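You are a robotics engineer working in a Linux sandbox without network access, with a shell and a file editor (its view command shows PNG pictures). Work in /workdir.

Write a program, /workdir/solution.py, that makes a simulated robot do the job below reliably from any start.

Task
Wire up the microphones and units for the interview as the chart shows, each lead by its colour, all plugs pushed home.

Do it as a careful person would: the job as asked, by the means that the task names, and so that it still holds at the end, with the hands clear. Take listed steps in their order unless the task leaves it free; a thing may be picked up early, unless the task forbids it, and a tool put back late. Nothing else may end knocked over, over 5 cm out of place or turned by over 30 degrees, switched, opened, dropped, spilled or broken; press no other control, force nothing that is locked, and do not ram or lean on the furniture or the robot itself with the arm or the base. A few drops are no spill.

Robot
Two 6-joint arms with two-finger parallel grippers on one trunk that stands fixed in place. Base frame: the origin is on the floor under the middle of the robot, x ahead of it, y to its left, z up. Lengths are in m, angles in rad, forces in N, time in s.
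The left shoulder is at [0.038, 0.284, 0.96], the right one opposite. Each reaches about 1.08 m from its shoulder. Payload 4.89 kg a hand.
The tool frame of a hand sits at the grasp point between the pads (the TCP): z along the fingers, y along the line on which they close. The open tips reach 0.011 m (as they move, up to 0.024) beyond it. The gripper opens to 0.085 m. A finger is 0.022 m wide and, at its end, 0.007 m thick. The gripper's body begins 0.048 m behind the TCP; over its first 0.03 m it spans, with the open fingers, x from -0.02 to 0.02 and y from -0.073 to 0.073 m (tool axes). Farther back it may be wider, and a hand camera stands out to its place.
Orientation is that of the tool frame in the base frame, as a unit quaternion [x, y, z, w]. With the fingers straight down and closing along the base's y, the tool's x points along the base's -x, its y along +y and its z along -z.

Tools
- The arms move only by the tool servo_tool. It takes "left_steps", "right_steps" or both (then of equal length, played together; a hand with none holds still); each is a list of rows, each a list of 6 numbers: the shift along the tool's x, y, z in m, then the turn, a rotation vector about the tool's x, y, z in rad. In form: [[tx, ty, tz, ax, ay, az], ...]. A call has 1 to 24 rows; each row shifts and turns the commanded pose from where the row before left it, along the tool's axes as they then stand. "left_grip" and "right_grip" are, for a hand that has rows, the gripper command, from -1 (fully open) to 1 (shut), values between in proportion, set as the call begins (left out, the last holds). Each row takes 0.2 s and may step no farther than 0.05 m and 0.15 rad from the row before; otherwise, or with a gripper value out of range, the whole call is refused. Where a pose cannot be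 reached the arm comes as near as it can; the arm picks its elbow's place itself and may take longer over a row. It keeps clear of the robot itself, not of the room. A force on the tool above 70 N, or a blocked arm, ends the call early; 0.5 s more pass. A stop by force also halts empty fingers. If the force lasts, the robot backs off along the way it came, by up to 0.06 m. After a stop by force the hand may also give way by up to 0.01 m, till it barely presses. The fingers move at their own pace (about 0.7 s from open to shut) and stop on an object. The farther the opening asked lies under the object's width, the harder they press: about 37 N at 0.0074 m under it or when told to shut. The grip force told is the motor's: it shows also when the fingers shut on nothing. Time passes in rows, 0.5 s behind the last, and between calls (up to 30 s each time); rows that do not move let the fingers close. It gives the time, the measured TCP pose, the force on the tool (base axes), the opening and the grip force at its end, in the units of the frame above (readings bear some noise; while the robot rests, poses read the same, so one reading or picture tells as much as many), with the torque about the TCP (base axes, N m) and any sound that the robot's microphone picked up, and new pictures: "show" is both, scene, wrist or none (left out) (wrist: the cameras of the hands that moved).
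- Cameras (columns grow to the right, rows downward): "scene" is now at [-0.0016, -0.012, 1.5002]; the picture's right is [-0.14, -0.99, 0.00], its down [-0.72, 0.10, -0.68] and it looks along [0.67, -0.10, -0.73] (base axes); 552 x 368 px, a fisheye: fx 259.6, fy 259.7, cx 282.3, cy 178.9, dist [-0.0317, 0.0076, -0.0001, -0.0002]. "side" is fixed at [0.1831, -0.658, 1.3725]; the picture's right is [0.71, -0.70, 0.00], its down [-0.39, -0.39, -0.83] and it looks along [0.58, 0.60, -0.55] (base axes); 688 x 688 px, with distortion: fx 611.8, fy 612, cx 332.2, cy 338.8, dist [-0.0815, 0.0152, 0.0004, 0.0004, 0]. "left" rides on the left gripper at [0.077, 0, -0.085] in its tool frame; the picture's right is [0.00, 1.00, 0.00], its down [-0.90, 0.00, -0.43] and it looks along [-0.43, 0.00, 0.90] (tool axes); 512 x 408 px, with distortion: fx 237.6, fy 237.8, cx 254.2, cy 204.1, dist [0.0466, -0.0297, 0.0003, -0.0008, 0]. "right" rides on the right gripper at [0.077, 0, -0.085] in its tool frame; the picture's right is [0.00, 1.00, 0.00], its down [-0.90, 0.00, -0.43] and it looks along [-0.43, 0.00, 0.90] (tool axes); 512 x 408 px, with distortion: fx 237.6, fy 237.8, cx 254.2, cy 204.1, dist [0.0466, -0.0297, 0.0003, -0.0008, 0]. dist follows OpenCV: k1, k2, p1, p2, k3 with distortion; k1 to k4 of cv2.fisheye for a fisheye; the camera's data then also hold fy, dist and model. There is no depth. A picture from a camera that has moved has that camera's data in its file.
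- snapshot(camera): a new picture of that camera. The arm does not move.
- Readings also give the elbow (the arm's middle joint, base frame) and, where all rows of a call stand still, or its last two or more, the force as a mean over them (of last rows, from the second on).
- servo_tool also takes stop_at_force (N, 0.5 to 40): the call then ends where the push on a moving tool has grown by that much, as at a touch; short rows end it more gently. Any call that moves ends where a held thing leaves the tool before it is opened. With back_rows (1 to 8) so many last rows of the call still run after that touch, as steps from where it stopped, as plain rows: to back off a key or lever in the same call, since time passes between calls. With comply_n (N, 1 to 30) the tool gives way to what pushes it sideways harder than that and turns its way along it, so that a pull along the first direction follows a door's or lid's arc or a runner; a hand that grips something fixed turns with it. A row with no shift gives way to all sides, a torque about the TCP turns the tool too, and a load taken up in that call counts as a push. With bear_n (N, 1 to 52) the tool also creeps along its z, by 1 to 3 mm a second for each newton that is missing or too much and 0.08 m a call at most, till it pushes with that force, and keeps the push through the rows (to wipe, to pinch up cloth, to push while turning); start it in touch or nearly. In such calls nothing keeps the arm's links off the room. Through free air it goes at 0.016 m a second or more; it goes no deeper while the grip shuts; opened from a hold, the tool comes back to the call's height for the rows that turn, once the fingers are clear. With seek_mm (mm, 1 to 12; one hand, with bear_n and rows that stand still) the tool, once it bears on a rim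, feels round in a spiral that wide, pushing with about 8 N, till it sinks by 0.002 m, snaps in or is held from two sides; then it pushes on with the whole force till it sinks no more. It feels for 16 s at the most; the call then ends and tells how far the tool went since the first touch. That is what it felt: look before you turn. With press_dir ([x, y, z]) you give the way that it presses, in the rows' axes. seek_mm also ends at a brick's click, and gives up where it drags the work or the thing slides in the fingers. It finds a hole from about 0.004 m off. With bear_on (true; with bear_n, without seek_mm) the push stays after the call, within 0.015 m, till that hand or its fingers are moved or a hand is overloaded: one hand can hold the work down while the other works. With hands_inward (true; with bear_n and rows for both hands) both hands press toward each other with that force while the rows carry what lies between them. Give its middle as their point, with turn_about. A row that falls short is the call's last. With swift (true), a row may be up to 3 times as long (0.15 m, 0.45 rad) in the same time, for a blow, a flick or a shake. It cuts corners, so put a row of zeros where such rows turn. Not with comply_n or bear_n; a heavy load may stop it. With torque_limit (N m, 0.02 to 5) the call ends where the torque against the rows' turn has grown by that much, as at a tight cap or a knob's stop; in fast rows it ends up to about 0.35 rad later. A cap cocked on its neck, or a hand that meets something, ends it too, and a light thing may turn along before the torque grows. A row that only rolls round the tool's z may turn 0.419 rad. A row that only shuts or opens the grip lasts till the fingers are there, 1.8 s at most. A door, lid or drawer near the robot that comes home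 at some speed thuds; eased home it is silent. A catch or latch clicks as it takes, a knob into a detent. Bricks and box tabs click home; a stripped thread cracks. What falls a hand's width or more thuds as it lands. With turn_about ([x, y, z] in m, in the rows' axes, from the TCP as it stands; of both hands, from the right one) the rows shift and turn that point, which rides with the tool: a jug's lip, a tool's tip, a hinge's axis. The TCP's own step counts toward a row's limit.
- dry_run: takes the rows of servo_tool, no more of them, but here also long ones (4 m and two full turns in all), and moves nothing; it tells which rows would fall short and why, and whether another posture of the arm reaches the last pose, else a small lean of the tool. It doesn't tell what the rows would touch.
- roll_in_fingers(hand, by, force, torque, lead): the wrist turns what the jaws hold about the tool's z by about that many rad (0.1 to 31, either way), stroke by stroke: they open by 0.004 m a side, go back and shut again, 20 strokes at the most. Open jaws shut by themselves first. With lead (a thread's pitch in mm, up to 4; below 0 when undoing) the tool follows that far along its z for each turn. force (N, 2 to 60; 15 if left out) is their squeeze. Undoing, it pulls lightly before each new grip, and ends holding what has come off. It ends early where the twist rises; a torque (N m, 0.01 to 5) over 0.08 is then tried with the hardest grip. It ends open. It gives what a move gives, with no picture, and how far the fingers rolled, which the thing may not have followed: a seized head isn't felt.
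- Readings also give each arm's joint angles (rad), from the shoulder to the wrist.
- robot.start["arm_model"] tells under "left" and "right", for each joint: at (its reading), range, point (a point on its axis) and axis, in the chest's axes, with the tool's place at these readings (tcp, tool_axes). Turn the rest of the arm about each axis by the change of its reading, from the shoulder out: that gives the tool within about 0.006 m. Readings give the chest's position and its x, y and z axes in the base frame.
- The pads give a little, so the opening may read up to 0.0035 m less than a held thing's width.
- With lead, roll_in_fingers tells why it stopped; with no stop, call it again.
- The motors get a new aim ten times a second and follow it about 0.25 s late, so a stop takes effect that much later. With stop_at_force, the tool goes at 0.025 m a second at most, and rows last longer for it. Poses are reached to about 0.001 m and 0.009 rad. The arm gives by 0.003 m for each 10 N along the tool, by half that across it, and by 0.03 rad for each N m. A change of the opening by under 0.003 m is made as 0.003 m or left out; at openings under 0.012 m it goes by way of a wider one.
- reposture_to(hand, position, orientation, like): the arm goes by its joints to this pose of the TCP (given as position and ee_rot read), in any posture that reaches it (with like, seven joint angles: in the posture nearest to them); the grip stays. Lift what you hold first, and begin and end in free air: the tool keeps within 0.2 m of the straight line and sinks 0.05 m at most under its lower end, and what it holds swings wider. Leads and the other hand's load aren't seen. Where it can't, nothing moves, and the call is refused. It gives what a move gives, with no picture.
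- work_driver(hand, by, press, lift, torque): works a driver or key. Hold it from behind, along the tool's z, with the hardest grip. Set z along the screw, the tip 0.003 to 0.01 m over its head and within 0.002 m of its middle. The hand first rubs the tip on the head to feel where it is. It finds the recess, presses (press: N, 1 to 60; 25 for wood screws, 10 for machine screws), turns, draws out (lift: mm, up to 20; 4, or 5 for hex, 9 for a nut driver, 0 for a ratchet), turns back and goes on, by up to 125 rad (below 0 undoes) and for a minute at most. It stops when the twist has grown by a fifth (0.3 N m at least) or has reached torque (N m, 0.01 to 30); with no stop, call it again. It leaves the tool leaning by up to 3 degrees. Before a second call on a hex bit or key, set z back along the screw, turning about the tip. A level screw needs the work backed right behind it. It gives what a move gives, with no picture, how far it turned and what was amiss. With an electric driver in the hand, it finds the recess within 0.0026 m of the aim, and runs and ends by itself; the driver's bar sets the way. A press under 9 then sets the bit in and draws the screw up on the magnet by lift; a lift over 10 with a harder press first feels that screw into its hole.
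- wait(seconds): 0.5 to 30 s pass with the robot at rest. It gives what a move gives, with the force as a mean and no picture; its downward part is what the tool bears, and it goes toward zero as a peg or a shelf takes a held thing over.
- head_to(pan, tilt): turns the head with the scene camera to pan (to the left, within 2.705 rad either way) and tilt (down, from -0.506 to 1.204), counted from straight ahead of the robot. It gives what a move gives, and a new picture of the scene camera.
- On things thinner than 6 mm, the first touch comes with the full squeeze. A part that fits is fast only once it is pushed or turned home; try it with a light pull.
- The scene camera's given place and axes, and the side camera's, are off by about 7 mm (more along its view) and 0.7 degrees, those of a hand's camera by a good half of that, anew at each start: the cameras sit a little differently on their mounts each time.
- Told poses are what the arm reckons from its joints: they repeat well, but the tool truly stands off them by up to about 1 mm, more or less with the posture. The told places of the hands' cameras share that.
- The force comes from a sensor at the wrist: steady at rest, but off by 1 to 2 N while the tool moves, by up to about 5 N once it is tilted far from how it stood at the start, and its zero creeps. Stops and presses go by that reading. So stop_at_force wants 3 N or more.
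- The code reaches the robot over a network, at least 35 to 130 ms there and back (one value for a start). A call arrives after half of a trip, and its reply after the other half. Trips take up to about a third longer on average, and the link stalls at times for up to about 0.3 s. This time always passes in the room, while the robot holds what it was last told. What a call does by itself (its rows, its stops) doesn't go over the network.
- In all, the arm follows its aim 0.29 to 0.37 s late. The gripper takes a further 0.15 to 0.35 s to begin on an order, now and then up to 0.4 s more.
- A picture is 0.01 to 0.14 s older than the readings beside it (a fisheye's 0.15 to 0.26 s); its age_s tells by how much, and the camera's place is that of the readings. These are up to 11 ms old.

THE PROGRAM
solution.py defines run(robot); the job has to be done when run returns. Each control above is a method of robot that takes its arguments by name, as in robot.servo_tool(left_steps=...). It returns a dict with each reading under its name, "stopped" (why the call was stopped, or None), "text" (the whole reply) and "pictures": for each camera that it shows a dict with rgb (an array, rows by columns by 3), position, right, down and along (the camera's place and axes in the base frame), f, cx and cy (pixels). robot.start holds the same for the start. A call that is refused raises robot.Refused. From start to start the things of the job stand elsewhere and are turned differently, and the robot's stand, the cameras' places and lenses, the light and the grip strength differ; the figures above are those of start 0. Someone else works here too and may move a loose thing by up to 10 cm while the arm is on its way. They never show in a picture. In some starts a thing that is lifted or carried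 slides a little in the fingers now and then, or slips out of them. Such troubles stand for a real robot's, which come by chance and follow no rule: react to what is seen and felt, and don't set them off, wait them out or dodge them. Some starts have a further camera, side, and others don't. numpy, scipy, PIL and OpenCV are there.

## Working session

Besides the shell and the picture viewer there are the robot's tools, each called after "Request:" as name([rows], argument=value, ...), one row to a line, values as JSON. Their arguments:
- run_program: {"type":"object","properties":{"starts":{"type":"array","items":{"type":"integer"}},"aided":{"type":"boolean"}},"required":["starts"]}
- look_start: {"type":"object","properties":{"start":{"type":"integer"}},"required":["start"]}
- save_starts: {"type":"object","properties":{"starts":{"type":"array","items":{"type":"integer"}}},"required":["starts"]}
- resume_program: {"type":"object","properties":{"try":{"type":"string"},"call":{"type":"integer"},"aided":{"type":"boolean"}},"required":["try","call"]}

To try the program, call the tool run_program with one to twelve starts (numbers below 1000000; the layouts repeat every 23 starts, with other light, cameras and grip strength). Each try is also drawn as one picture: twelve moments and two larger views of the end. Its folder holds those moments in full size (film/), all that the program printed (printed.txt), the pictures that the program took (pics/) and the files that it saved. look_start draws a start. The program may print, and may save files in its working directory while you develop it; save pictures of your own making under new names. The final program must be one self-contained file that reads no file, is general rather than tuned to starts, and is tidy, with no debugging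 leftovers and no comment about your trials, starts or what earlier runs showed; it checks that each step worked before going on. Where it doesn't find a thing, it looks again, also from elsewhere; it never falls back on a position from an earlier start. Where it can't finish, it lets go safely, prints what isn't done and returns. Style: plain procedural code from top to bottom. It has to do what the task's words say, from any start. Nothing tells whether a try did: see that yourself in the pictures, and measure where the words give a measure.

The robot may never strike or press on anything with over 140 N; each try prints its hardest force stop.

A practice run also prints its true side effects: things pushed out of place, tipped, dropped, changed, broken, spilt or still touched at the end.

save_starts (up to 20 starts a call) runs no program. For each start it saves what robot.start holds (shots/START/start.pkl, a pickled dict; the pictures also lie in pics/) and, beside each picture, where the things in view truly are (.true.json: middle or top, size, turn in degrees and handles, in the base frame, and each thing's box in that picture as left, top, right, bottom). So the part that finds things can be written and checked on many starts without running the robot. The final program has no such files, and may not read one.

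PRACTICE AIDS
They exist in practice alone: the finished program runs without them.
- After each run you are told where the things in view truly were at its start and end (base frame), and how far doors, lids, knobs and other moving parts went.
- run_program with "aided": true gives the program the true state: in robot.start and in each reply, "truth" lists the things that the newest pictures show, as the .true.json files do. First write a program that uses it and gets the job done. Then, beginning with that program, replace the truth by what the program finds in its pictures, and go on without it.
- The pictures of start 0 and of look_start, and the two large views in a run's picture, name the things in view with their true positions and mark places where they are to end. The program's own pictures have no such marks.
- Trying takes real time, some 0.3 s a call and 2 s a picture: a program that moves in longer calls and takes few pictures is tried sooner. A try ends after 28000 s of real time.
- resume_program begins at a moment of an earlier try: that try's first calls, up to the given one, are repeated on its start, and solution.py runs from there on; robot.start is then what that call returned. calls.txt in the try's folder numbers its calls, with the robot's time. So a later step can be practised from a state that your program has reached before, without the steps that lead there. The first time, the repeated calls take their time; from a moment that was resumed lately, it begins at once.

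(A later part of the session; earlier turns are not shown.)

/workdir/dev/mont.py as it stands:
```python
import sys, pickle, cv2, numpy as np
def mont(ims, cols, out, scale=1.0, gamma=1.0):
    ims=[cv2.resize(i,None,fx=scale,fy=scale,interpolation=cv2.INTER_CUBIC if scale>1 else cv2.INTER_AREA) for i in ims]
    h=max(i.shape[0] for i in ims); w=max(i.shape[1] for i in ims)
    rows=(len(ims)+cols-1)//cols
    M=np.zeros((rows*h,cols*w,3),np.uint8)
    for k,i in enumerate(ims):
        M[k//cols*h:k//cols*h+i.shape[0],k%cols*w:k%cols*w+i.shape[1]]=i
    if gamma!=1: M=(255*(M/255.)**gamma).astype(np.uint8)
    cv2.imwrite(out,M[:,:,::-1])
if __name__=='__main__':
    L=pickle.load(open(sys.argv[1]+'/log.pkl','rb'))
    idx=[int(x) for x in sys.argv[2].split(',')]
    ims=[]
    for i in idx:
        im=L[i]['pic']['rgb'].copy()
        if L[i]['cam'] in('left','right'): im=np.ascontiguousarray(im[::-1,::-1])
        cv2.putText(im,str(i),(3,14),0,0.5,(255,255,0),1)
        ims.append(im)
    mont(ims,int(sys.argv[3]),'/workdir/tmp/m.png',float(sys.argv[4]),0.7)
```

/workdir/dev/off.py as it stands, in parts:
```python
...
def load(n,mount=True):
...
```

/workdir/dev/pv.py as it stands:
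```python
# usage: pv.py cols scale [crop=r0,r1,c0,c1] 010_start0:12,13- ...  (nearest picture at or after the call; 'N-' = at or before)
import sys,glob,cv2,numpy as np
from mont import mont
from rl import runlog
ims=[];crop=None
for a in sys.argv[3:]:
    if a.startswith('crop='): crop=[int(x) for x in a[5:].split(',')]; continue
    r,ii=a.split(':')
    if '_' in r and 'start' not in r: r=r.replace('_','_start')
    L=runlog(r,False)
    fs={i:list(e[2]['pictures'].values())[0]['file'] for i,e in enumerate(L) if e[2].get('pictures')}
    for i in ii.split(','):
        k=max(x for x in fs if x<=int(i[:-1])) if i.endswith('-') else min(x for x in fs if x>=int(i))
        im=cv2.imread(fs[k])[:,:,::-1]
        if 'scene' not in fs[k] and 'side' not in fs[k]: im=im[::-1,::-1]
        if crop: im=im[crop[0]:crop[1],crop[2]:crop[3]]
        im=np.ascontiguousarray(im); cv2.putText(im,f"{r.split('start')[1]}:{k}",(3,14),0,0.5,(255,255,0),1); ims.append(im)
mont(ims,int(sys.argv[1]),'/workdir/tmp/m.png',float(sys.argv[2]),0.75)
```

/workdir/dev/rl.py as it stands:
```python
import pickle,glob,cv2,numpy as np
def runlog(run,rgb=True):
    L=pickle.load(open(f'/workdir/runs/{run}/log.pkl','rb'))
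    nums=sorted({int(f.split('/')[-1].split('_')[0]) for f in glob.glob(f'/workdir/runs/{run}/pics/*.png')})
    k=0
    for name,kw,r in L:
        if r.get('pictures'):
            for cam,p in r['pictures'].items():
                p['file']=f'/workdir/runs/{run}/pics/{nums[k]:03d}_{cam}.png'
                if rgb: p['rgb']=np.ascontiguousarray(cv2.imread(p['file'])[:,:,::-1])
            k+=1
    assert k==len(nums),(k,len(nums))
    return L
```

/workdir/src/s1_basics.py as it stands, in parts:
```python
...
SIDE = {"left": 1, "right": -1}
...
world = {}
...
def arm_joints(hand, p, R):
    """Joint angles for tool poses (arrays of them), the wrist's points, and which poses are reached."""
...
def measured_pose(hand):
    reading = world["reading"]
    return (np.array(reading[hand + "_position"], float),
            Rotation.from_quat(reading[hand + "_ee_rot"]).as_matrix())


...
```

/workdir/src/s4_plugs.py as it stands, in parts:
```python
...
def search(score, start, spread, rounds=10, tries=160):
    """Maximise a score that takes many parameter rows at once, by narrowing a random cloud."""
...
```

```bash
cd /workdir && grep -n "SHORT" runs/012_start*/notes.txt | cut -c1-120; python3 - <<'EOF'
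import pickle,glob,re
for run in ('010','011','012'):
  for f in sorted(glob.glob(f'/workdir/runs/{run}_start*/log.pkl')):
    L=pickle.load(open(f,'rb')); seen=set(); snaps=0
    for i,(n,kw,r) in enumerate(L):
        t=r.get('text','')
        snaps+='snap' in t
        for l in t.split('head pan')[-1].split('\n')[1:]:
            if l.strip() and not re.match(r'(heard: snap|pictures?|stops so far|picture)',l) and l not in seen and run=='012' or ('hardest press' in l and l not in seen):
                seen.add(l); print(f.split('/')[3],i,l[:230])
    if run=='012': print(f.split('/')[3],'snaps',snaps)
EOF
```

```text
runs/012_start50/notes.txt:166:[304 643s] FELL SHORT False ['stopped in row 2 (right hand): the held thing left the tool
runs/012_start60/notes.txt:4:[12 34s] FELL SHORT False []
runs/012_start60/notes.txt:5:[15 39s] FELL SHORT False []
runs/012_start60/notes.txt:6:[19 44s] FELL SHORT True []
runs/012_start60/notes.txt:7:[22 46s] FELL SHORT True []
runs/012_start62/notes.txt:102:[193 391s] FELL SHORT False ['hardest press of base, trunk or arm so far: 79 N', 'stops s
runs/012_start68/notes.txt:4:[15 45s] FELL SHORT False []
011_start5 318 hardest press of base, trunk or arm so far: 68 N
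012_start46 snaps 14
012_start47 snaps 14
012_start48 snaps 14
012_start49 snaps 14
012_start50 304 stopped in row 2 (right hand): the held thing left the tool; the commanded pose is now the measured one
012_start50 snaps 14
012_start51 snaps 14
012_start53 snaps 14
012_start56 snaps 14
012_start60 snaps 14
012_start62 192 hardest press of base, trunk or arm so far: 32 N
012_start62 193 hardest press of base, trunk or arm so far: 79 N
012_start62 193 stopped in row 3 (right hand): the arm was blocked (forearm on something outside); the commanded pose is now the measured one
012_start62 snaps 14
012_start66 snaps 14
012_start68 snaps 14
```

```bash
cd /workdir && python3 dev/ns.py 012 62 from=blue | sed 's/<[0-9]* stands in[^>]*>//g' | cut -c1-330 | head -5; grep -B3 -A12 "cone" runs/012_start60/notes.txt | cut -c1-200
```

```text
===== 62
155 blue: seen 0.90,0.89 close 0.833 -0.25 0.748 y120 d-0 f 0.99 <159 PINCH None ('jack [ 0.833 -0.25   0.748] yaw 120 dip -0 flat 0.99', 'lean -20 roll 0 depth 6.2 gap 23.8 cost 0> |t-1.2 g14.1 <167 resting [ 0.693 -0.33   0.748] 90 0.64>
172 blue: seen 1.09,1.04 close 0.804 -0.268 0.748 y102 d-0 f 1.07 | amp IN L24 R0 6.2 23.8 0.10 1.25 |t-1.2 g14.1 ih [-1.4 0.2 -0.5 0.8] 1.08 yaw0 c0.68 try6.6 . . . . SHORT@193!the arm was blocked (forearm on something outside); the comm . ih [-0. 0.4 0.5 0.3] 0.89 <199 cone 0.0092 [ 0.8 -1.   1. ]> SNAP15 
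204 blue: seen 1.04 close 0.68 -0.332 0.748 y172 d-0 f 1.05 | mixer PHONES L45 R0 6.1 23.8 0.00 0.35 |t-1.6 g14.1 ih [-1.2 -0.2 -0.2 1.3] 0.98 yaw0 c0.97 try5.9 . . . SNAP18 
228 purple: seen 1.11,1.11 close 0.705 0.005 0.748 y100 d-0 f 1.10 | mixer RETURN L45 R0 6.1 23.8 0.00 0.35 |t-1.3 g14.1 ih [-0.8 0.1 0.7 1. ] 0.99 yaw0 c0.97 try6.0 . . . . SNAP21 
[360 671s] push 18 height 7.3 [-0.1  0.3 21.7] False
[361 672s] push 21 height 1.4 [-0.1  0.2 22.4] False
[363 675s] in hand [-9.3  0.  -0.4  0. ] 0.74
[367 680s] cone 0.0084 [ 1.3  1.6 -1.1]
[368 681s] push 15 height 7.0 [ 0.   1.7 16.1] False
[369 683s] push 20 height 2.9 [-3.6  1.7 24.3] True
[373 688s] stands in ('mixer', 'MAIN') [0.73]
[374 690s] stands in ('amp', 'IN') [1.04]
[374 690s] stands in ('amp', 'IN') [1.04]
[374 690s] stands in ('mixer', 'PHONES') [1.08]
[374 690s] stands in ('mixer', 'PHONES') [1.08]
[374 690s] stands in ('mixer', 'RETURN') [1.1]
[374 690s] stands in ('mixer', 'RETURN') [1.1]
[374 690s] stands in ('link', 'RETURN') [1.06]
[374 690s] stands in ('link', 'RETURN') [1.06]
[374 690s] stands in ('link', 'IN') [1.03]
```

```bash
cd /workdir && cat > dev/w1.py <<'EOF'
from off import *
rows=[]
for f in sorted(glob.glob('/workdir/runs/01[12]_start*/log.pkl')):
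    L=pickle.load(open(f,'rb')); run=f.split('/')[3]; prev=0
    for i,(n,kw,r) in enumerate(L):
        for hand in SIDE:
            if hand+'_steps' not in kw: continue
            world['reading']=r; p,R=measured_pose(hand); q,w,ok=arm_joints(hand,p,R)
            m=__import__('re').search(r'arm so far: (\d+)',r['text']); press=int(m.group(1)) if m else 0
            rows.append((w[:,2].min(),run,i,hand,w,np.degrees(np.arccos(-R[2,2])),press-prev,r[hand+'_elbow'])); prev=max(prev,press)
rows.sort(key=lambda r:r[0])
seen={}
for z,run,i,hand,w,pitch,press,el in rows:
    if press>0 or (seen.get((run,hand),0)<1 and z<0.86): print(run,i,hand,'pitch %.0f'%pitch,'press',press,w.round(3).tolist(),el)
    seen[run,hand]=seen.get((run,hand),0)+1
EOF
python3 dev/w1.py; python3 - <<'EOF'
import pickle
for s,c in ((60,(12,15,19,22)),(68,(15,))):
    L=pickle.load(open(f'/workdir/runs/012_start{s}/log.pkl','rb'))
    for i in c: print(s,i,[l for l in L[i][2]['text'].split('\n') if 'short' in l or 'reach' in l],L[i][2]['left_position'],L[i][2]['right_position'],list(L[i][1]))
EOF
```

```text
012_start53 258 right pitch 68 press 0 [[0.73, -0.441, 0.9], [0.693, -0.433, 0.808], [0.662, -0.563, 0.808]] [0.4421, -0.5039, 1.126]
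011_start8 163 right pitch 67 press 0 [[0.647, -0.245, 0.904], [0.608, -0.248, 0.812], [0.618, -0.382, 0.812]] [0.435, -0.3868, 1.1581]
012_start47 176 right pitch 67 press 0 [[0.67, -0.206, 0.906], [0.631, -0.211, 0.815], [0.648, -0.344, 0.815]] [0.4388, -0.3642, 1.145]
012_start62 193 right pitch 67 press 47 [[0.679, -0.258, 0.908], [0.641, -0.26, 0.815], [0.647, -0.394, 0.815]] [0.44, -0.3958, 1.1489]
012_start62 192 right pitch 67 press 32 [[0.679, -0.258, 0.908], [0.64, -0.26, 0.815], [0.646, -0.394, 0.815]] [0.4399, -0.396, 1.1482]
012_start50 245 right pitch 67 press 0 [[0.686, -0.449, 0.908], [0.646, -0.438, 0.817], [0.612, -0.568, 0.817]] [0.4261, -0.5111, 1.157]
012_start60 264 right pitch 66 press 0 [[0.726, -0.5, 0.91], [0.687, -0.487, 0.82], [0.645, -0.614, 0.82]] [0.4289, -0.5348, 1.137]
011_start1 164 right pitch 65 press 0 [[0.673, -0.206, 0.916], [0.631, -0.211, 0.825], [0.649, -0.344, 0.825]] [0.4349, -0.3649, 1.1529]
012_start47 59 left pitch 65 press 0 [[0.657, 0.12, 0.918], [0.614, 0.132, 0.828], [0.649, 0.261, 0.828]] [0.427, 0.3141, 1.1471]
012_start66 304 right pitch 64 press 0 [[0.647, -0.11, 0.918], [0.603, -0.123, 0.829], [0.641, -0.251, 0.829]] [0.4231, -0.307, 1.149]
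012_start56 46 left pitch 63 press 0 [[0.684, 0.277, 0.918], [0.634, 0.278, 0.831], [0.636, 0.412, 0.831]] [0.4319, 0.4078, 1.1652]
011_start7 27 left pitch 67 press 0 [[0.693, 0.289, 0.923], [0.648, 0.288, 0.834], [0.647, 0.422, 0.834]] [0.4341, 0.415, 1.1619]
011_start16 167 right pitch 62 press 0 [[0.689, -0.256, 0.928], [0.641, -0.258, 0.84], [0.648, -0.392, 0.84]] [0.4311, -0.3959, 1.1662]
012_start56 196 right pitch 60 press 0 [[0.675, -0.241, 0.933], [0.625, -0.245, 0.847], [0.634, -0.379, 0.847]] [0.4239, -0.387, 1.1769]
012_start49 179 right pitch 61 press 0 [[0.708, -0.191, 0.934], [0.659, -0.198, 0.847], [0.679, -0.331, 0.847]] [0.4349, -0.359, 1.1512]
012_start60 47 left pitch 60 press 0 [[0.664, 0.104, 0.934], [0.615, 0.118, 0.848], [0.653, 0.247, 0.848]] [0.4199, 0.307, 1.1562]
011_start3 190 right pitch 60 press 0 [[0.711, -0.191, 0.935], [0.661, -0.199, 0.849], [0.68, -0.331, 0.849]] [0.434, -0.359, 1.1522]
011_start9 171 right pitch 60 press 0 [[0.705, -0.193, 0.935], [0.655, -0.201, 0.849], [0.674, -0.333, 0.849]] [0.4321, -0.3602, 1.156]
011_start16 27 left pitch 60 press 0 [[0.665, 0.149, 0.936], [0.615, 0.16, 0.85], [0.644, 0.291, 0.85]] [0.4198, 0.3331, 1.1679]
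012_start50 37 left pitch 59 press 0 [[0.665, 0.161, 0.938], [0.614, 0.171, 0.852], [0.641, 0.302, 0.852]] [0.419, 0.34, 1.173]
011_start9 28 left pitch 59 press 0 [[0.668, 0.198, 0.938], [0.617, 0.205, 0.853], [0.636, 0.338, 0.853]] [0.4199, 0.362, 1.1782]
011_start5 207 right pitch 60 press 0 [[0.65, -0.07, 0.938], [0.601, -0.087, 0.853], [0.645, -0.213, 0.853]] [0.412, -0.2879, 1.158]
012_start51 38 left pitch 59 press 0 [[0.661, 0.159, 0.939], [0.61, 0.17, 0.853], [0.637, 0.301, 0.853]] [0.418, 0.3391, 1.1752]
012_start49 36 left pitch 59 press 0 [[0.668, 0.204, 0.94], [0.617, 0.21, 0.854], [0.635, 0.343, 0.854]] [0.4189, 0.3651, 1.1811]
012_start53 36 left pitch 59 press 0 [[0.674, 0.166, 0.94], [0.622, 0.176, 0.855], [0.648, 0.307, 0.855]] [0.42, 0.3441, 1.172]
011_start3 27 left pitch 59 press 0 [[0.669, 0.204, 0.941], [0.617, 0.211, 0.855], [0.635, 0.344, 0.855]] [0.4188, 0.3659, 1.181]
011_start5 28 left pitch 59 press 0 [[0.662, 0.161, 0.942], [0.611, 0.171, 0.857], [0.638, 0.303, 0.857]] [0.4161, 0.3399, 1.1769]
012_start46 274 right pitch 58 press 0 [[0.707, -0.432, 0.942], [0.655, -0.42, 0.858], [0.625, -0.55, 0.858]] [0.414, -0.494, 1.183]
011_start14 38 left pitch 58 press 0 [[0.668, 0.104, 0.943], [0.616, 0.119, 0.859], [0.654, 0.248, 0.859]] [0.4158, 0.309, 1.1639]
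011_start5 318 right pitch 8 press 68 [[0.611, 0.008, 1.119], [0.522, -0.037, 1.107], [0.583, -0.156, 1.107]] [0.2779, -0.302, 1.3059]
60 12 ['left hand out of reach, approached as far as the arm can: row 12 (row 12: joint 3 at its end (1 is at the shoulder); short by 0.007 m and 0.0 rad)'] [0.8439, -0.0857, 0.9036] [0.5802, -0.5106, 1.05] ['left_grip', 'left_steps', 'show']
60 15 ['left hand out of reach, approached as far as the arm can: row 6 (row 6: joint 3 at its end (1 is at the shoulder); short by 0.005 m and 0.07 rad)'] [0.8719, -0.0716, 0.8794] [0.5801, -0.5102, 1.0502] ['left_grip', 'left_steps', 'show']
60 19 ['left hand out of reach, approached as far as the arm can: row 7 (row 7: joint 3 at its end (1 is at the shoulder); short by 0.005 m and 0.087 rad)'] [0.8644, -0.1062, 0.8652] [0.5802, -0.5103, 1.05] ['left_grip', 'left_steps', 'show']
60 22 ['left hand out of reach, approached as far as the arm can: row 2 (row 2: joint 3 at its end (1 is at the shoulder); short by 0.008 m and 0.07 rad)'] [0.8767, -0.0966, 0.8505] [0.5799, -0.5103, 1.0502] ['left_grip', 'left_steps', 'show']
68 15 ['left hand out of reach, approached as far as the arm can: row 8 (row 8: joint 3 at its end (1 is at the shoulder); short by 0.003 m and 0.052 rad)'] [0.836, -0.1096, 0.8702] [0.5792, -0.509, 1.0499] ['left_grip', 'left_steps', 'show']/workdir/dev/w1.py:10: RuntimeWarning: invalid value encountered in arccos
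  rows.append((w[:,2].min(),run,i,hand,w,np.degrees(np.arccos(-R[2,2])),press-prev,r[hand+'_elbow'])); prev=max(prev,press)
```

```bash
cd /workdir && python3 dev/pv.py 4 0.8 012_46:373 012_47:378 012_48:367 012_49:351 012_50:372 012_51:356 012_53:369 012_56:379 012_60:374 012_62:377 012_66:472 012_68:387
```

```text
(no output)
```

View /workdir/tmp/m.png

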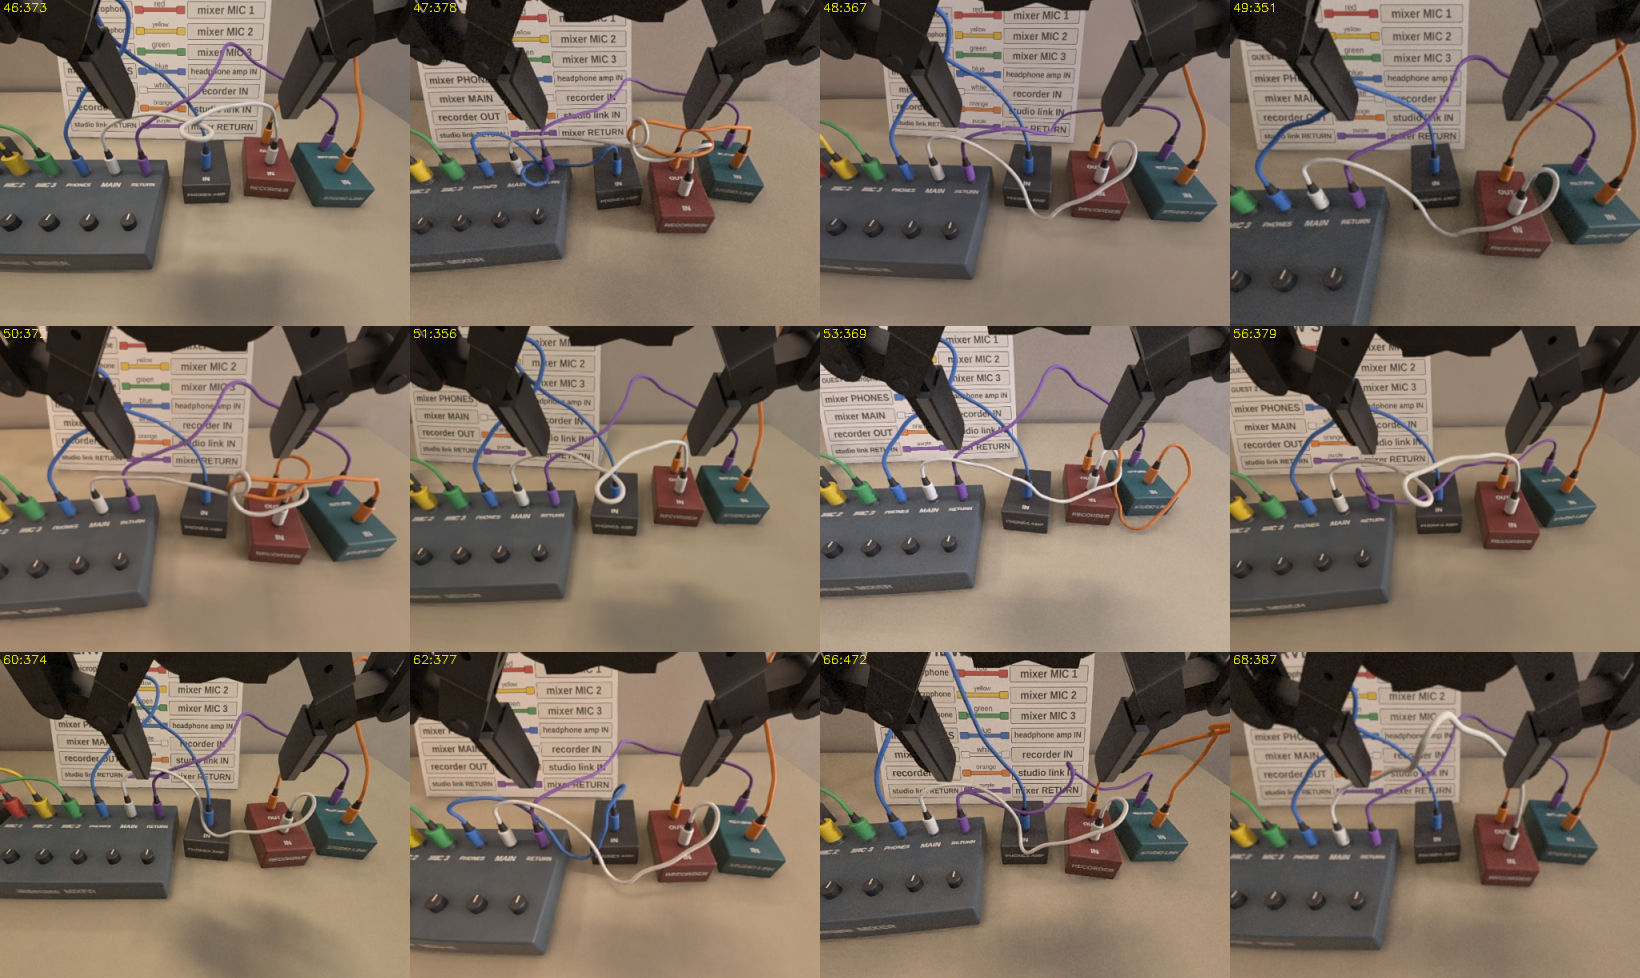

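```bash
cd /workdir; wc -l src/*; cat src/s1_basics.py src/s2_camera.py
```

```text
  212 src/s1_basics.py
  105 src/s2_camera.py
  176 src/s3_boxes.py
  318 src/s4_plugs.py
  335 src/s5_plan.py
  165 src/s6_look.py
  326 src/s7_job.py
 1637 total
"""Wire up the interview set: seven leads, fourteen plugs, one plug at a time."""
from itertools import product

import cv2
import numpy as np
from scipy.optimize import least_squares
from scipy.spatial.transform import Rotation

# The wiring chart: colour, kind of plug, working hand and the two sockets (box, label).
# The order fills a unit's rear socket before its front one, whose cord would be in the hand's way.
CHART = [
    ("red", "mic", "left", [("host", "OUT"), ("mixer", "MIC 1")]),
    ("yellow", "mic", "left", [("guest 1", "OUT"), ("mixer", "MIC 2")]),
    ("green", "mic", "left", [("guest 2", "OUT"), ("mixer", "MIC 3")]),
    ("blue", "jack", "right", [("amp", "IN"), ("mixer", "PHONES")]),
    ("purple", "jack", "right", [("mixer", "RETURN"), ("link", "RETURN")]),
    ("orange", "jack", "right", [("link", "IN"), ("recorder", "OUT")]),
    ("white", "jack", "right", [("recorder", "IN"), ("mixer", "MAIN")]),
]

# A plug is told by its shoulder (where barrel meets nose) and its direction (toward the tip).
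# A stretch of cord that is to be pinched is told in the same way, as a very thin plug.
PLUGS = {
    "mic": {"radius": 0.0097, "barrel": 0.0338, "nose": 0.0148, "nose_radius": 0.0078},
    "jack": {"radius": 0.0069, "barrel": 0.0328, "nose": 0.0288, "nose_radius": 0.0028},
    "cord": {"radius": 0.00225, "barrel": 0.03, "nose": 0.01, "nose_radius": 0.00225},
}
RING, CONE = 0.007, 0.0117  # lengths of the metal ring at the barrel's front and of the black cone behind it
MIDDLE = 0.020  # from the shoulder back to the middle of the coloured part
GRIP = 0.022  # from the shoulder back to where the pads bear
CORD_RADIUS = PLUGS["cord"]["radius"]

# Boxes in their own frame: x toward the back, y to the left, from the middle of the top.
BOX_HEIGHT = 0.044
MIXER_LABELS = ["MIC 1", "MIC 2", "MIC 3", "PHONES", "MAIN", "RETURN"]
MIXER_SOCKETS = {label: (0.0415, 0.110 - 0.044 * i) for i, label in enumerate(MIXER_LABELS)}
MIXER_KNOBS = [(x - 0.080, y) for x, y in MIXER_SOCKETS.values()]
FRONT, REAR = (-0.021, 0.0), (0.033, 0.0)
SOCKETS = {
    "mixer": MIXER_SOCKETS,
    "host": {"OUT": FRONT},
    "guest 1": {"OUT": FRONT},
    "guest 2": {"OUT": FRONT},
    "amp": {"IN": FRONT},
    "recorder": {"IN": FRONT, "OUT": REAR},
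    "link": {"IN": FRONT, "RETURN": REAR},
}
MICROPHONES = ["host", "guest 1", "guest 2"]
UNITS = ["amp", "recorder", "link"]

SIDE = {"left": 1, "right": -1}
OTHER = {"left": "right", "right": "left"}
UP = np.array([0.0, 0.0, 1.0])
CAMERA_AT = np.array([0.077, 0.0, -0.085])
CAMERA_LOOKS = np.array([-0.43, 0.0, 0.903])
WIDE_OPEN = 0.085

# What is known during the job; run() fills it.
world = {}


# ---------------------------------------------------------------- geometry

def unit(v):
    v = np.asarray(v, float)
    return v / np.maximum(np.linalg.norm(v, axis=-1, keepdims=True), 1e-9)


def turn(vector):
    return Rotation.from_rotvec(vector).as_matrix()


def angle_between(R0, R1):
    return float(np.arccos(np.clip((np.trace(R0.T @ R1) - 1) / 2, -1, 1)))


def wrap(angle):
    return (angle + np.pi) % (2 * np.pi) - np.pi


def heading(yaw, dip=0.0):
    """The unit vector that points along yaw and downward by dip."""
    return np.stack([np.cos(yaw) * np.cos(dip), np.sin(yaw) * np.cos(dip), -np.sin(dip) + 0 * yaw], -1)


def yaw_of(vector):
    return np.arctan2(vector[..., 1], vector[..., 0])


def tool(yaw=0.0, pitch=0.0):
    """Fingers down and camera toward the robot, then leant forward by pitch and turned by yaw."""
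    return turn([0, 0, yaw]) @ turn([0, -pitch, 0]) @ np.diag([-1.0, 1.0, -1.0])


def half_size(box):
    return np.array([0.073, 0.132] if box == "mixer" else [0.054, 0.033])


def on_box(place, local, z):
    """The base-frame point of a spot on a box that stands at place = (x, y, yaw)."""
    x, y, yaw = place
    local = np.asarray(local, float)
    c, s = np.cos(yaw), np.sin(yaw)
    return np.stack([x + c * local[..., 0] - s * local[..., 1],
                     y + s * local[..., 0] + c * local[..., 1],
                     np.full(local.shape[:-1], z)], -1)


def block(xs, ys, zs):
    return np.array([[x, y, z] for x in xs for y in ys for z in zs], float)


def gripper_pieces(gap):
    """The hand as convex pieces (their eight corners in the tool frame), fingers first."""
    g = gap / 2
    dz = np.sqrt(0.0575 ** 2 - (g - 0.0057) ** 2) - 0.0575
    finger = [
        block((-0.011, 0.011), (g, g + 0.007), (dz - 0.013, dz + 0.024)),
        block((-0.007, 0.007), (g + 0.007, g + 0.013), (dz - 0.020, dz + 0.017)),
        block((-0.0135, 0.0135), (g + 0.002, g + 0.032), (dz - 0.033, dz - 0.018)),
    ]
    for half, near, far in ((0.0135, (g + 0.026, dz - 0.027), (0.059, -0.075)),
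                            (0.0195, (g + 0.0075, dz - 0.014), (0.0132, -0.0775))):
        finger.append(np.array([[x, y + w, z] for x in (-half, half) for w in (-0.007, 0.007)
                                for y, z in (near, far)]))
    camera = [(0.0625, -0.096), (0.090, -0.083), (0.072, -0.117), (0.100, -0.105)]
    return finger + [piece * [1, -1, 1] for piece in finger] + [
        block((-0.02, 0.02), (-0.043, 0.043), (-0.10, -0.048)),
        block((-0.053, -0.032), (-0.019, 0.019), (-0.122, -0.083)),
        block((0.037, 0.07), (-0.018, 0.018), (-0.124, -0.108)),
        np.array([[x, y, z] for x, z in camera for y in (-0.018, 0.018)]),
    ]


def arm_joints(hand, p, R):
    """Joint angles for tool poses (arrays of them), the wrist's points, and which poses are reached."""
    if hand == "left":
        p, R = p * [1, -1, 1], R * np.outer([1, -1, 1], [1, -1, 1])
    z = R[..., 2]
    outer = p - 0.242 * z - [0.06, -0.42, 0.96]
    reach = np.maximum(np.hypot(outer[..., 0], outer[..., 1]), 0.135)
    q1 = np.arctan2(outer[..., 1], outer[..., 0]) - np.arcsin(0.134 / reach)
    radial = np.stack([np.cos(q1), np.sin(q1), 0 * q1], -1)
    normal = np.cross(UP, radial)
    q6 = np.arccos(np.clip((z * normal).sum(-1), -1, 1))
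    phi = np.arctan2((z * radial).sum(-1), z[..., 2]) % (2 * np.pi) - np.pi / 2
    link = np.sin(phi)[..., None] * radial + np.cos(phi)[..., None] * UP
    inner = outer - 0.1 * link
    far, high = (inner * radial).sum(-1), inner[..., 2]
    cosine = (far ** 2 + high ** 2 - 0.425 ** 2 - 0.392 ** 2) / (2 * 0.425 * 0.392)
    q4 = np.arccos(np.clip(cosine, -1, 1))
    q2 = np.arctan2(far, high) - np.arctan2(0.392 * np.sin(q4), 0.425 + 0.392 * np.cos(q4))
    q5 = q2 + q4 - phi + np.pi / 2
    q7 = np.arctan2((link * R[..., 1]).sum(-1), -(link * R[..., 0]).sum(-1))
    reached = (q4 > 0.3) & (q4 < 2.7) & (np.abs(q7) < 2.93) & (np.abs(q6 - np.pi / 2) < 1.2)
    wrist = np.stack([outer, inner, inner - 0.134 * normal], -2) + [0.06, -0.42, 0.96]
    if hand == "left":
        wrist = wrist * [1, -1, 1]
    return np.stack([q1, q2, q4, q5, q6, q7], -1), wrist, reached


# ---------------------------------------------------------------- motion

def measured_pose(hand):
    reading = world["reading"]
    return (np.array(reading[hand + "_position"], float),
            Rotation.from_quat(reading[hand + "_ee_rot"]).as_matrix())


def finger_gap(hand):
    return world["reading"][hand + "_finger_gap"]


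def rows_between(start, end, step, twist):
    (p0, R0), (p1, R1) = start, end
    w = Rotation.from_matrix(R0.T @ R1).as_rotvec()
    n = int(max(1, np.ceil(np.linalg.norm(p1 - p0) / step), np.ceil(np.linalg.norm(w) / twist)))
    return [[float(v) for v in np.r_[(R0 @ turn(w * i / n)).T @ (p1 - p0), w] / n] for i in range(n)]


def move(hand, poses, gap=None, step=0.045, rest=0, picture=False):
    """Lead one hand through the poses; False if it was stopped or fell short. A snap that is heard is noted."""
    rows, options = [], {}
    for pose in poses:
        rows += rows_between(world["aim"][hand], pose, step, 0.14)
        world["aim"][hand] = pose
    rows += [[0.0] * 6] * max(rest, 2 * picture, not rows)
    if gap is not None:
        options[hand + "_grip"] = float(np.clip(1 - 2 * gap / WIDE_OPEN, -1, 1))
    for first in range(0, len(rows), 24):
        options[hand + "_steps"] = rows[first:first + 24]
        if picture and first + 24 >= len(rows):
            options["show"] = "wrist"
        try:
            reply = world["reading"] = world["robot"].servo_tool(**options)
        except world["robot"].Refused:
            world["aim"][hand] = measured_pose(hand)
            return False
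        world["snapped"] |= "snap" in reply["text"]
        astray = np.linalg.norm(measured_pose(hand)[0] - world["aim"][hand][0]) > 0.008 and "show" in options
        if reply["stopped"] or "short by" in reply["text"] or astray:
            note("FELL SHORT", astray, reply["text"].split("head pan")[1].split("\n")[1:])  # DEV
            world["aim"][hand] = measured_pose(hand)
            return False
    return True


def camera_pose(target, distance, yaw=0.0, pitch=0.0):
    """The tool pose whose camera looks at the target from that distance."""
    R = tool(yaw, pitch)
    return np.asarray(target, float) - R @ (CAMERA_AT + distance * CAMERA_LOOKS), R


# ---------------------------------------------------------------- pictures

# Hue and its half width in degrees, and the saturation over which a pixel comes to count.
HUES = {"red": (-3, 18, 0.2, 0.55), "orange": (-54, 12, 0.25, 0.65), "yellow": (-85, 10, 0.3, 0.8),
        "green": (-152, 16, 0.2, 0.6), "blue": (128, 11, 0.4, 0.65), "purple": (69, 14, 0.25, 0.6),
        "teal": (157, 12, 0.25, 0.42), "slate": (128, 14, 0.15, 0.26)}
# Gloss adds white to a colour: the hues that stay the same under it, and white relative to the table.
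GLOSSY_HUES = {"red": -5, "orange": -34, "yellow": -73, "green": -140, "blue": 115, "purple": 65}
WHITE = np.array([0.923, 1.0, 1.17], np.float32)


def make_view(hand, picture):
    """A hand camera's picture with its place, its lens and the pixels that the hand leaves free."""
    u, _, vt = np.linalg.svd(np.c_[picture["right"], picture["down"], picture["along"]])
    view = {"hand": hand, "rgb": picture["rgb"], "place": np.array(picture["position"], float),
            "axes": u @ vt, "dist": np.array(picture["dist"], float), "tool": measured_pose(hand),
            "focal": np.array([picture["f"], picture["fy"]]), "centre": np.array([picture["cx"], picture["cy"]])}
    p, R = view["tool"]
    free = np.ones(view["rgb"].shape[:2], np.uint8)
    for piece in gripper_pieces(finger_gap(hand))[:-3]:
        corners = project(view, p + piece @ R.T)
        cv2.fillConvexPoly(free, cv2.convexHull(np.round(corners).astype(np.int32)), 0)
    margin = 5 if hand in world["mount"] else 25
    view["free"] = cv2.erode(free, np.ones((margin, margin), np.uint8), borderValue=0).astype(np.float32)
    return view


def camera(view, mount=None):
    """Where the camera truly is: its told place, corrected by the shift and turn of its mount."""
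    if mount is None:
        mount = world["mount"].get(view["hand"], np.zeros(6))
    return view["place"] + view["axes"] @ mount[:3], view["axes"] @ turn(mount[3:])


def project(view, points, mount=None):
    place, axes = camera(view, mount)
    q = (np.asarray(points) - place) @ axes
    depth = np.maximum(q[..., 2], 1e-3)
    x, y = np.clip(q[..., 0] / depth, -1.6, 1.6), np.clip(q[..., 1] / depth, -1.6, 1.6)
    k1, k2, p1, p2, k3 = view["dist"][:5]
    r2 = np.minimum(x * x + y * y, 2.3)
    gain = 1 + r2 * (k1 + r2 * (k2 + r2 * k3))
    return np.stack([x * gain + 2 * p1 * x * y + p2 * (r2 + 2 * x * x),
                     y * gain + p1 * (r2 + 2 * y * y) + 2 * p2 * x * y], -1) * view["focal"] + view["centre"]


def sample(image, pixels):
    """The image's values at an array of pixels; zero outside."""
    flat = pixels.reshape(-1, pixels.shape[-2], 2).astype(np.float32)
    values = cv2.remap(image, flat[..., 0], flat[..., 1], cv2.INTER_LINEAR)
    return values.reshape(pixels.shape[:-1] + image.shape[2:])


def level_grid(xs, ys, z, cell):
    """Points of a level plane, laid out as seen from the robot: far side on top, left side left."""
    x, y = np.meshgrid(np.arange(xs[1], xs[0], -cell), np.arange(ys[1], ys[0], -cell), indexing="ij")
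    return np.stack([x, y, np.full(x.shape, z)], -1)


def learn_table_colour(view):
    pixels = project(view, level_grid((0.63, 0.80), (-0.5, 0.5), 0.74, 0.004))
    seen = sample(view["rgb"], pixels)[sample(view["free"], pixels) > 0.99].astype(float)
    bright = seen[:, 1] > np.percentile(seen[:, 1], 35)
    world["table colour"][view["hand"]] = np.median(seen[bright], axis=0)


def tones(view):
    """Per pixel and relative to the table: hue, saturation, brightest and darkest channel, and the like."""
    if "tones" not in view:
        rgb = cv2.GaussianBlur(view["rgb"].astype(np.float32), (0, 0), 0.6)
        rgb /= world["table colour"][view["hand"]].astype(np.float32)
        log, (r, g, b) = np.log(rgb + 0.04), (rgb / WHITE).transpose(2, 0, 1)
        red, blue = log[..., 0] - log[..., 1], log[..., 2] - log[..., 1]
        view["tones"] = {"hue": np.degrees(np.arctan2(blue, red)), "saturation": np.hypot(red, blue),
                         "blue": blue, "high": log.max(-1), "low": log.min(-1),
                         "glossy hue": np.degrees(np.arctan2(b - g, r - g)), "chroma": np.ptp([r, g, b], axis=0)}
    return view["tones"]


def colour_map(view, colour):
    """How much each pixel looks like the colour, from 0 to 1."""
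    if colour not in view:
        t = tones(view)
        if colour == "black":
            share = ramp(t["high"], -0.35, -0.85) * ramp(t["saturation"], 0.6, 0.4)
        elif colour == "white":
            share = (ramp(t["high"] + 3 * np.minimum(t["blue"], 0.15), 0.15, 0.6) * ramp(t["blue"], 0.0, 0.08)
                     * ramp(t["saturation"], 0.4, 0.3))
        else:
            hue, width, low, high = HUES[colour]
            share = near_hue(t["hue"], hue, width) * ramp(t["saturation"], low, high) * ramp(t["high"], -1.7, -1.3)
        if colour in GLOSSY_HUES:
            share = np.maximum(share, near_hue(t["glossy hue"], GLOSSY_HUES[colour], 7) * ramp(t["chroma"], 0.45, 0.7))
        view[colour] = share.astype(np.float32)
    return view[colour]


def ramp(value, low, high):
    return np.clip((value - low) / (high - low), 0, 1)


def near_hue(hues, hue, width):
    return ramp(np.abs((hues - hue + 180) % 360 - 180), width + 8, width)
```

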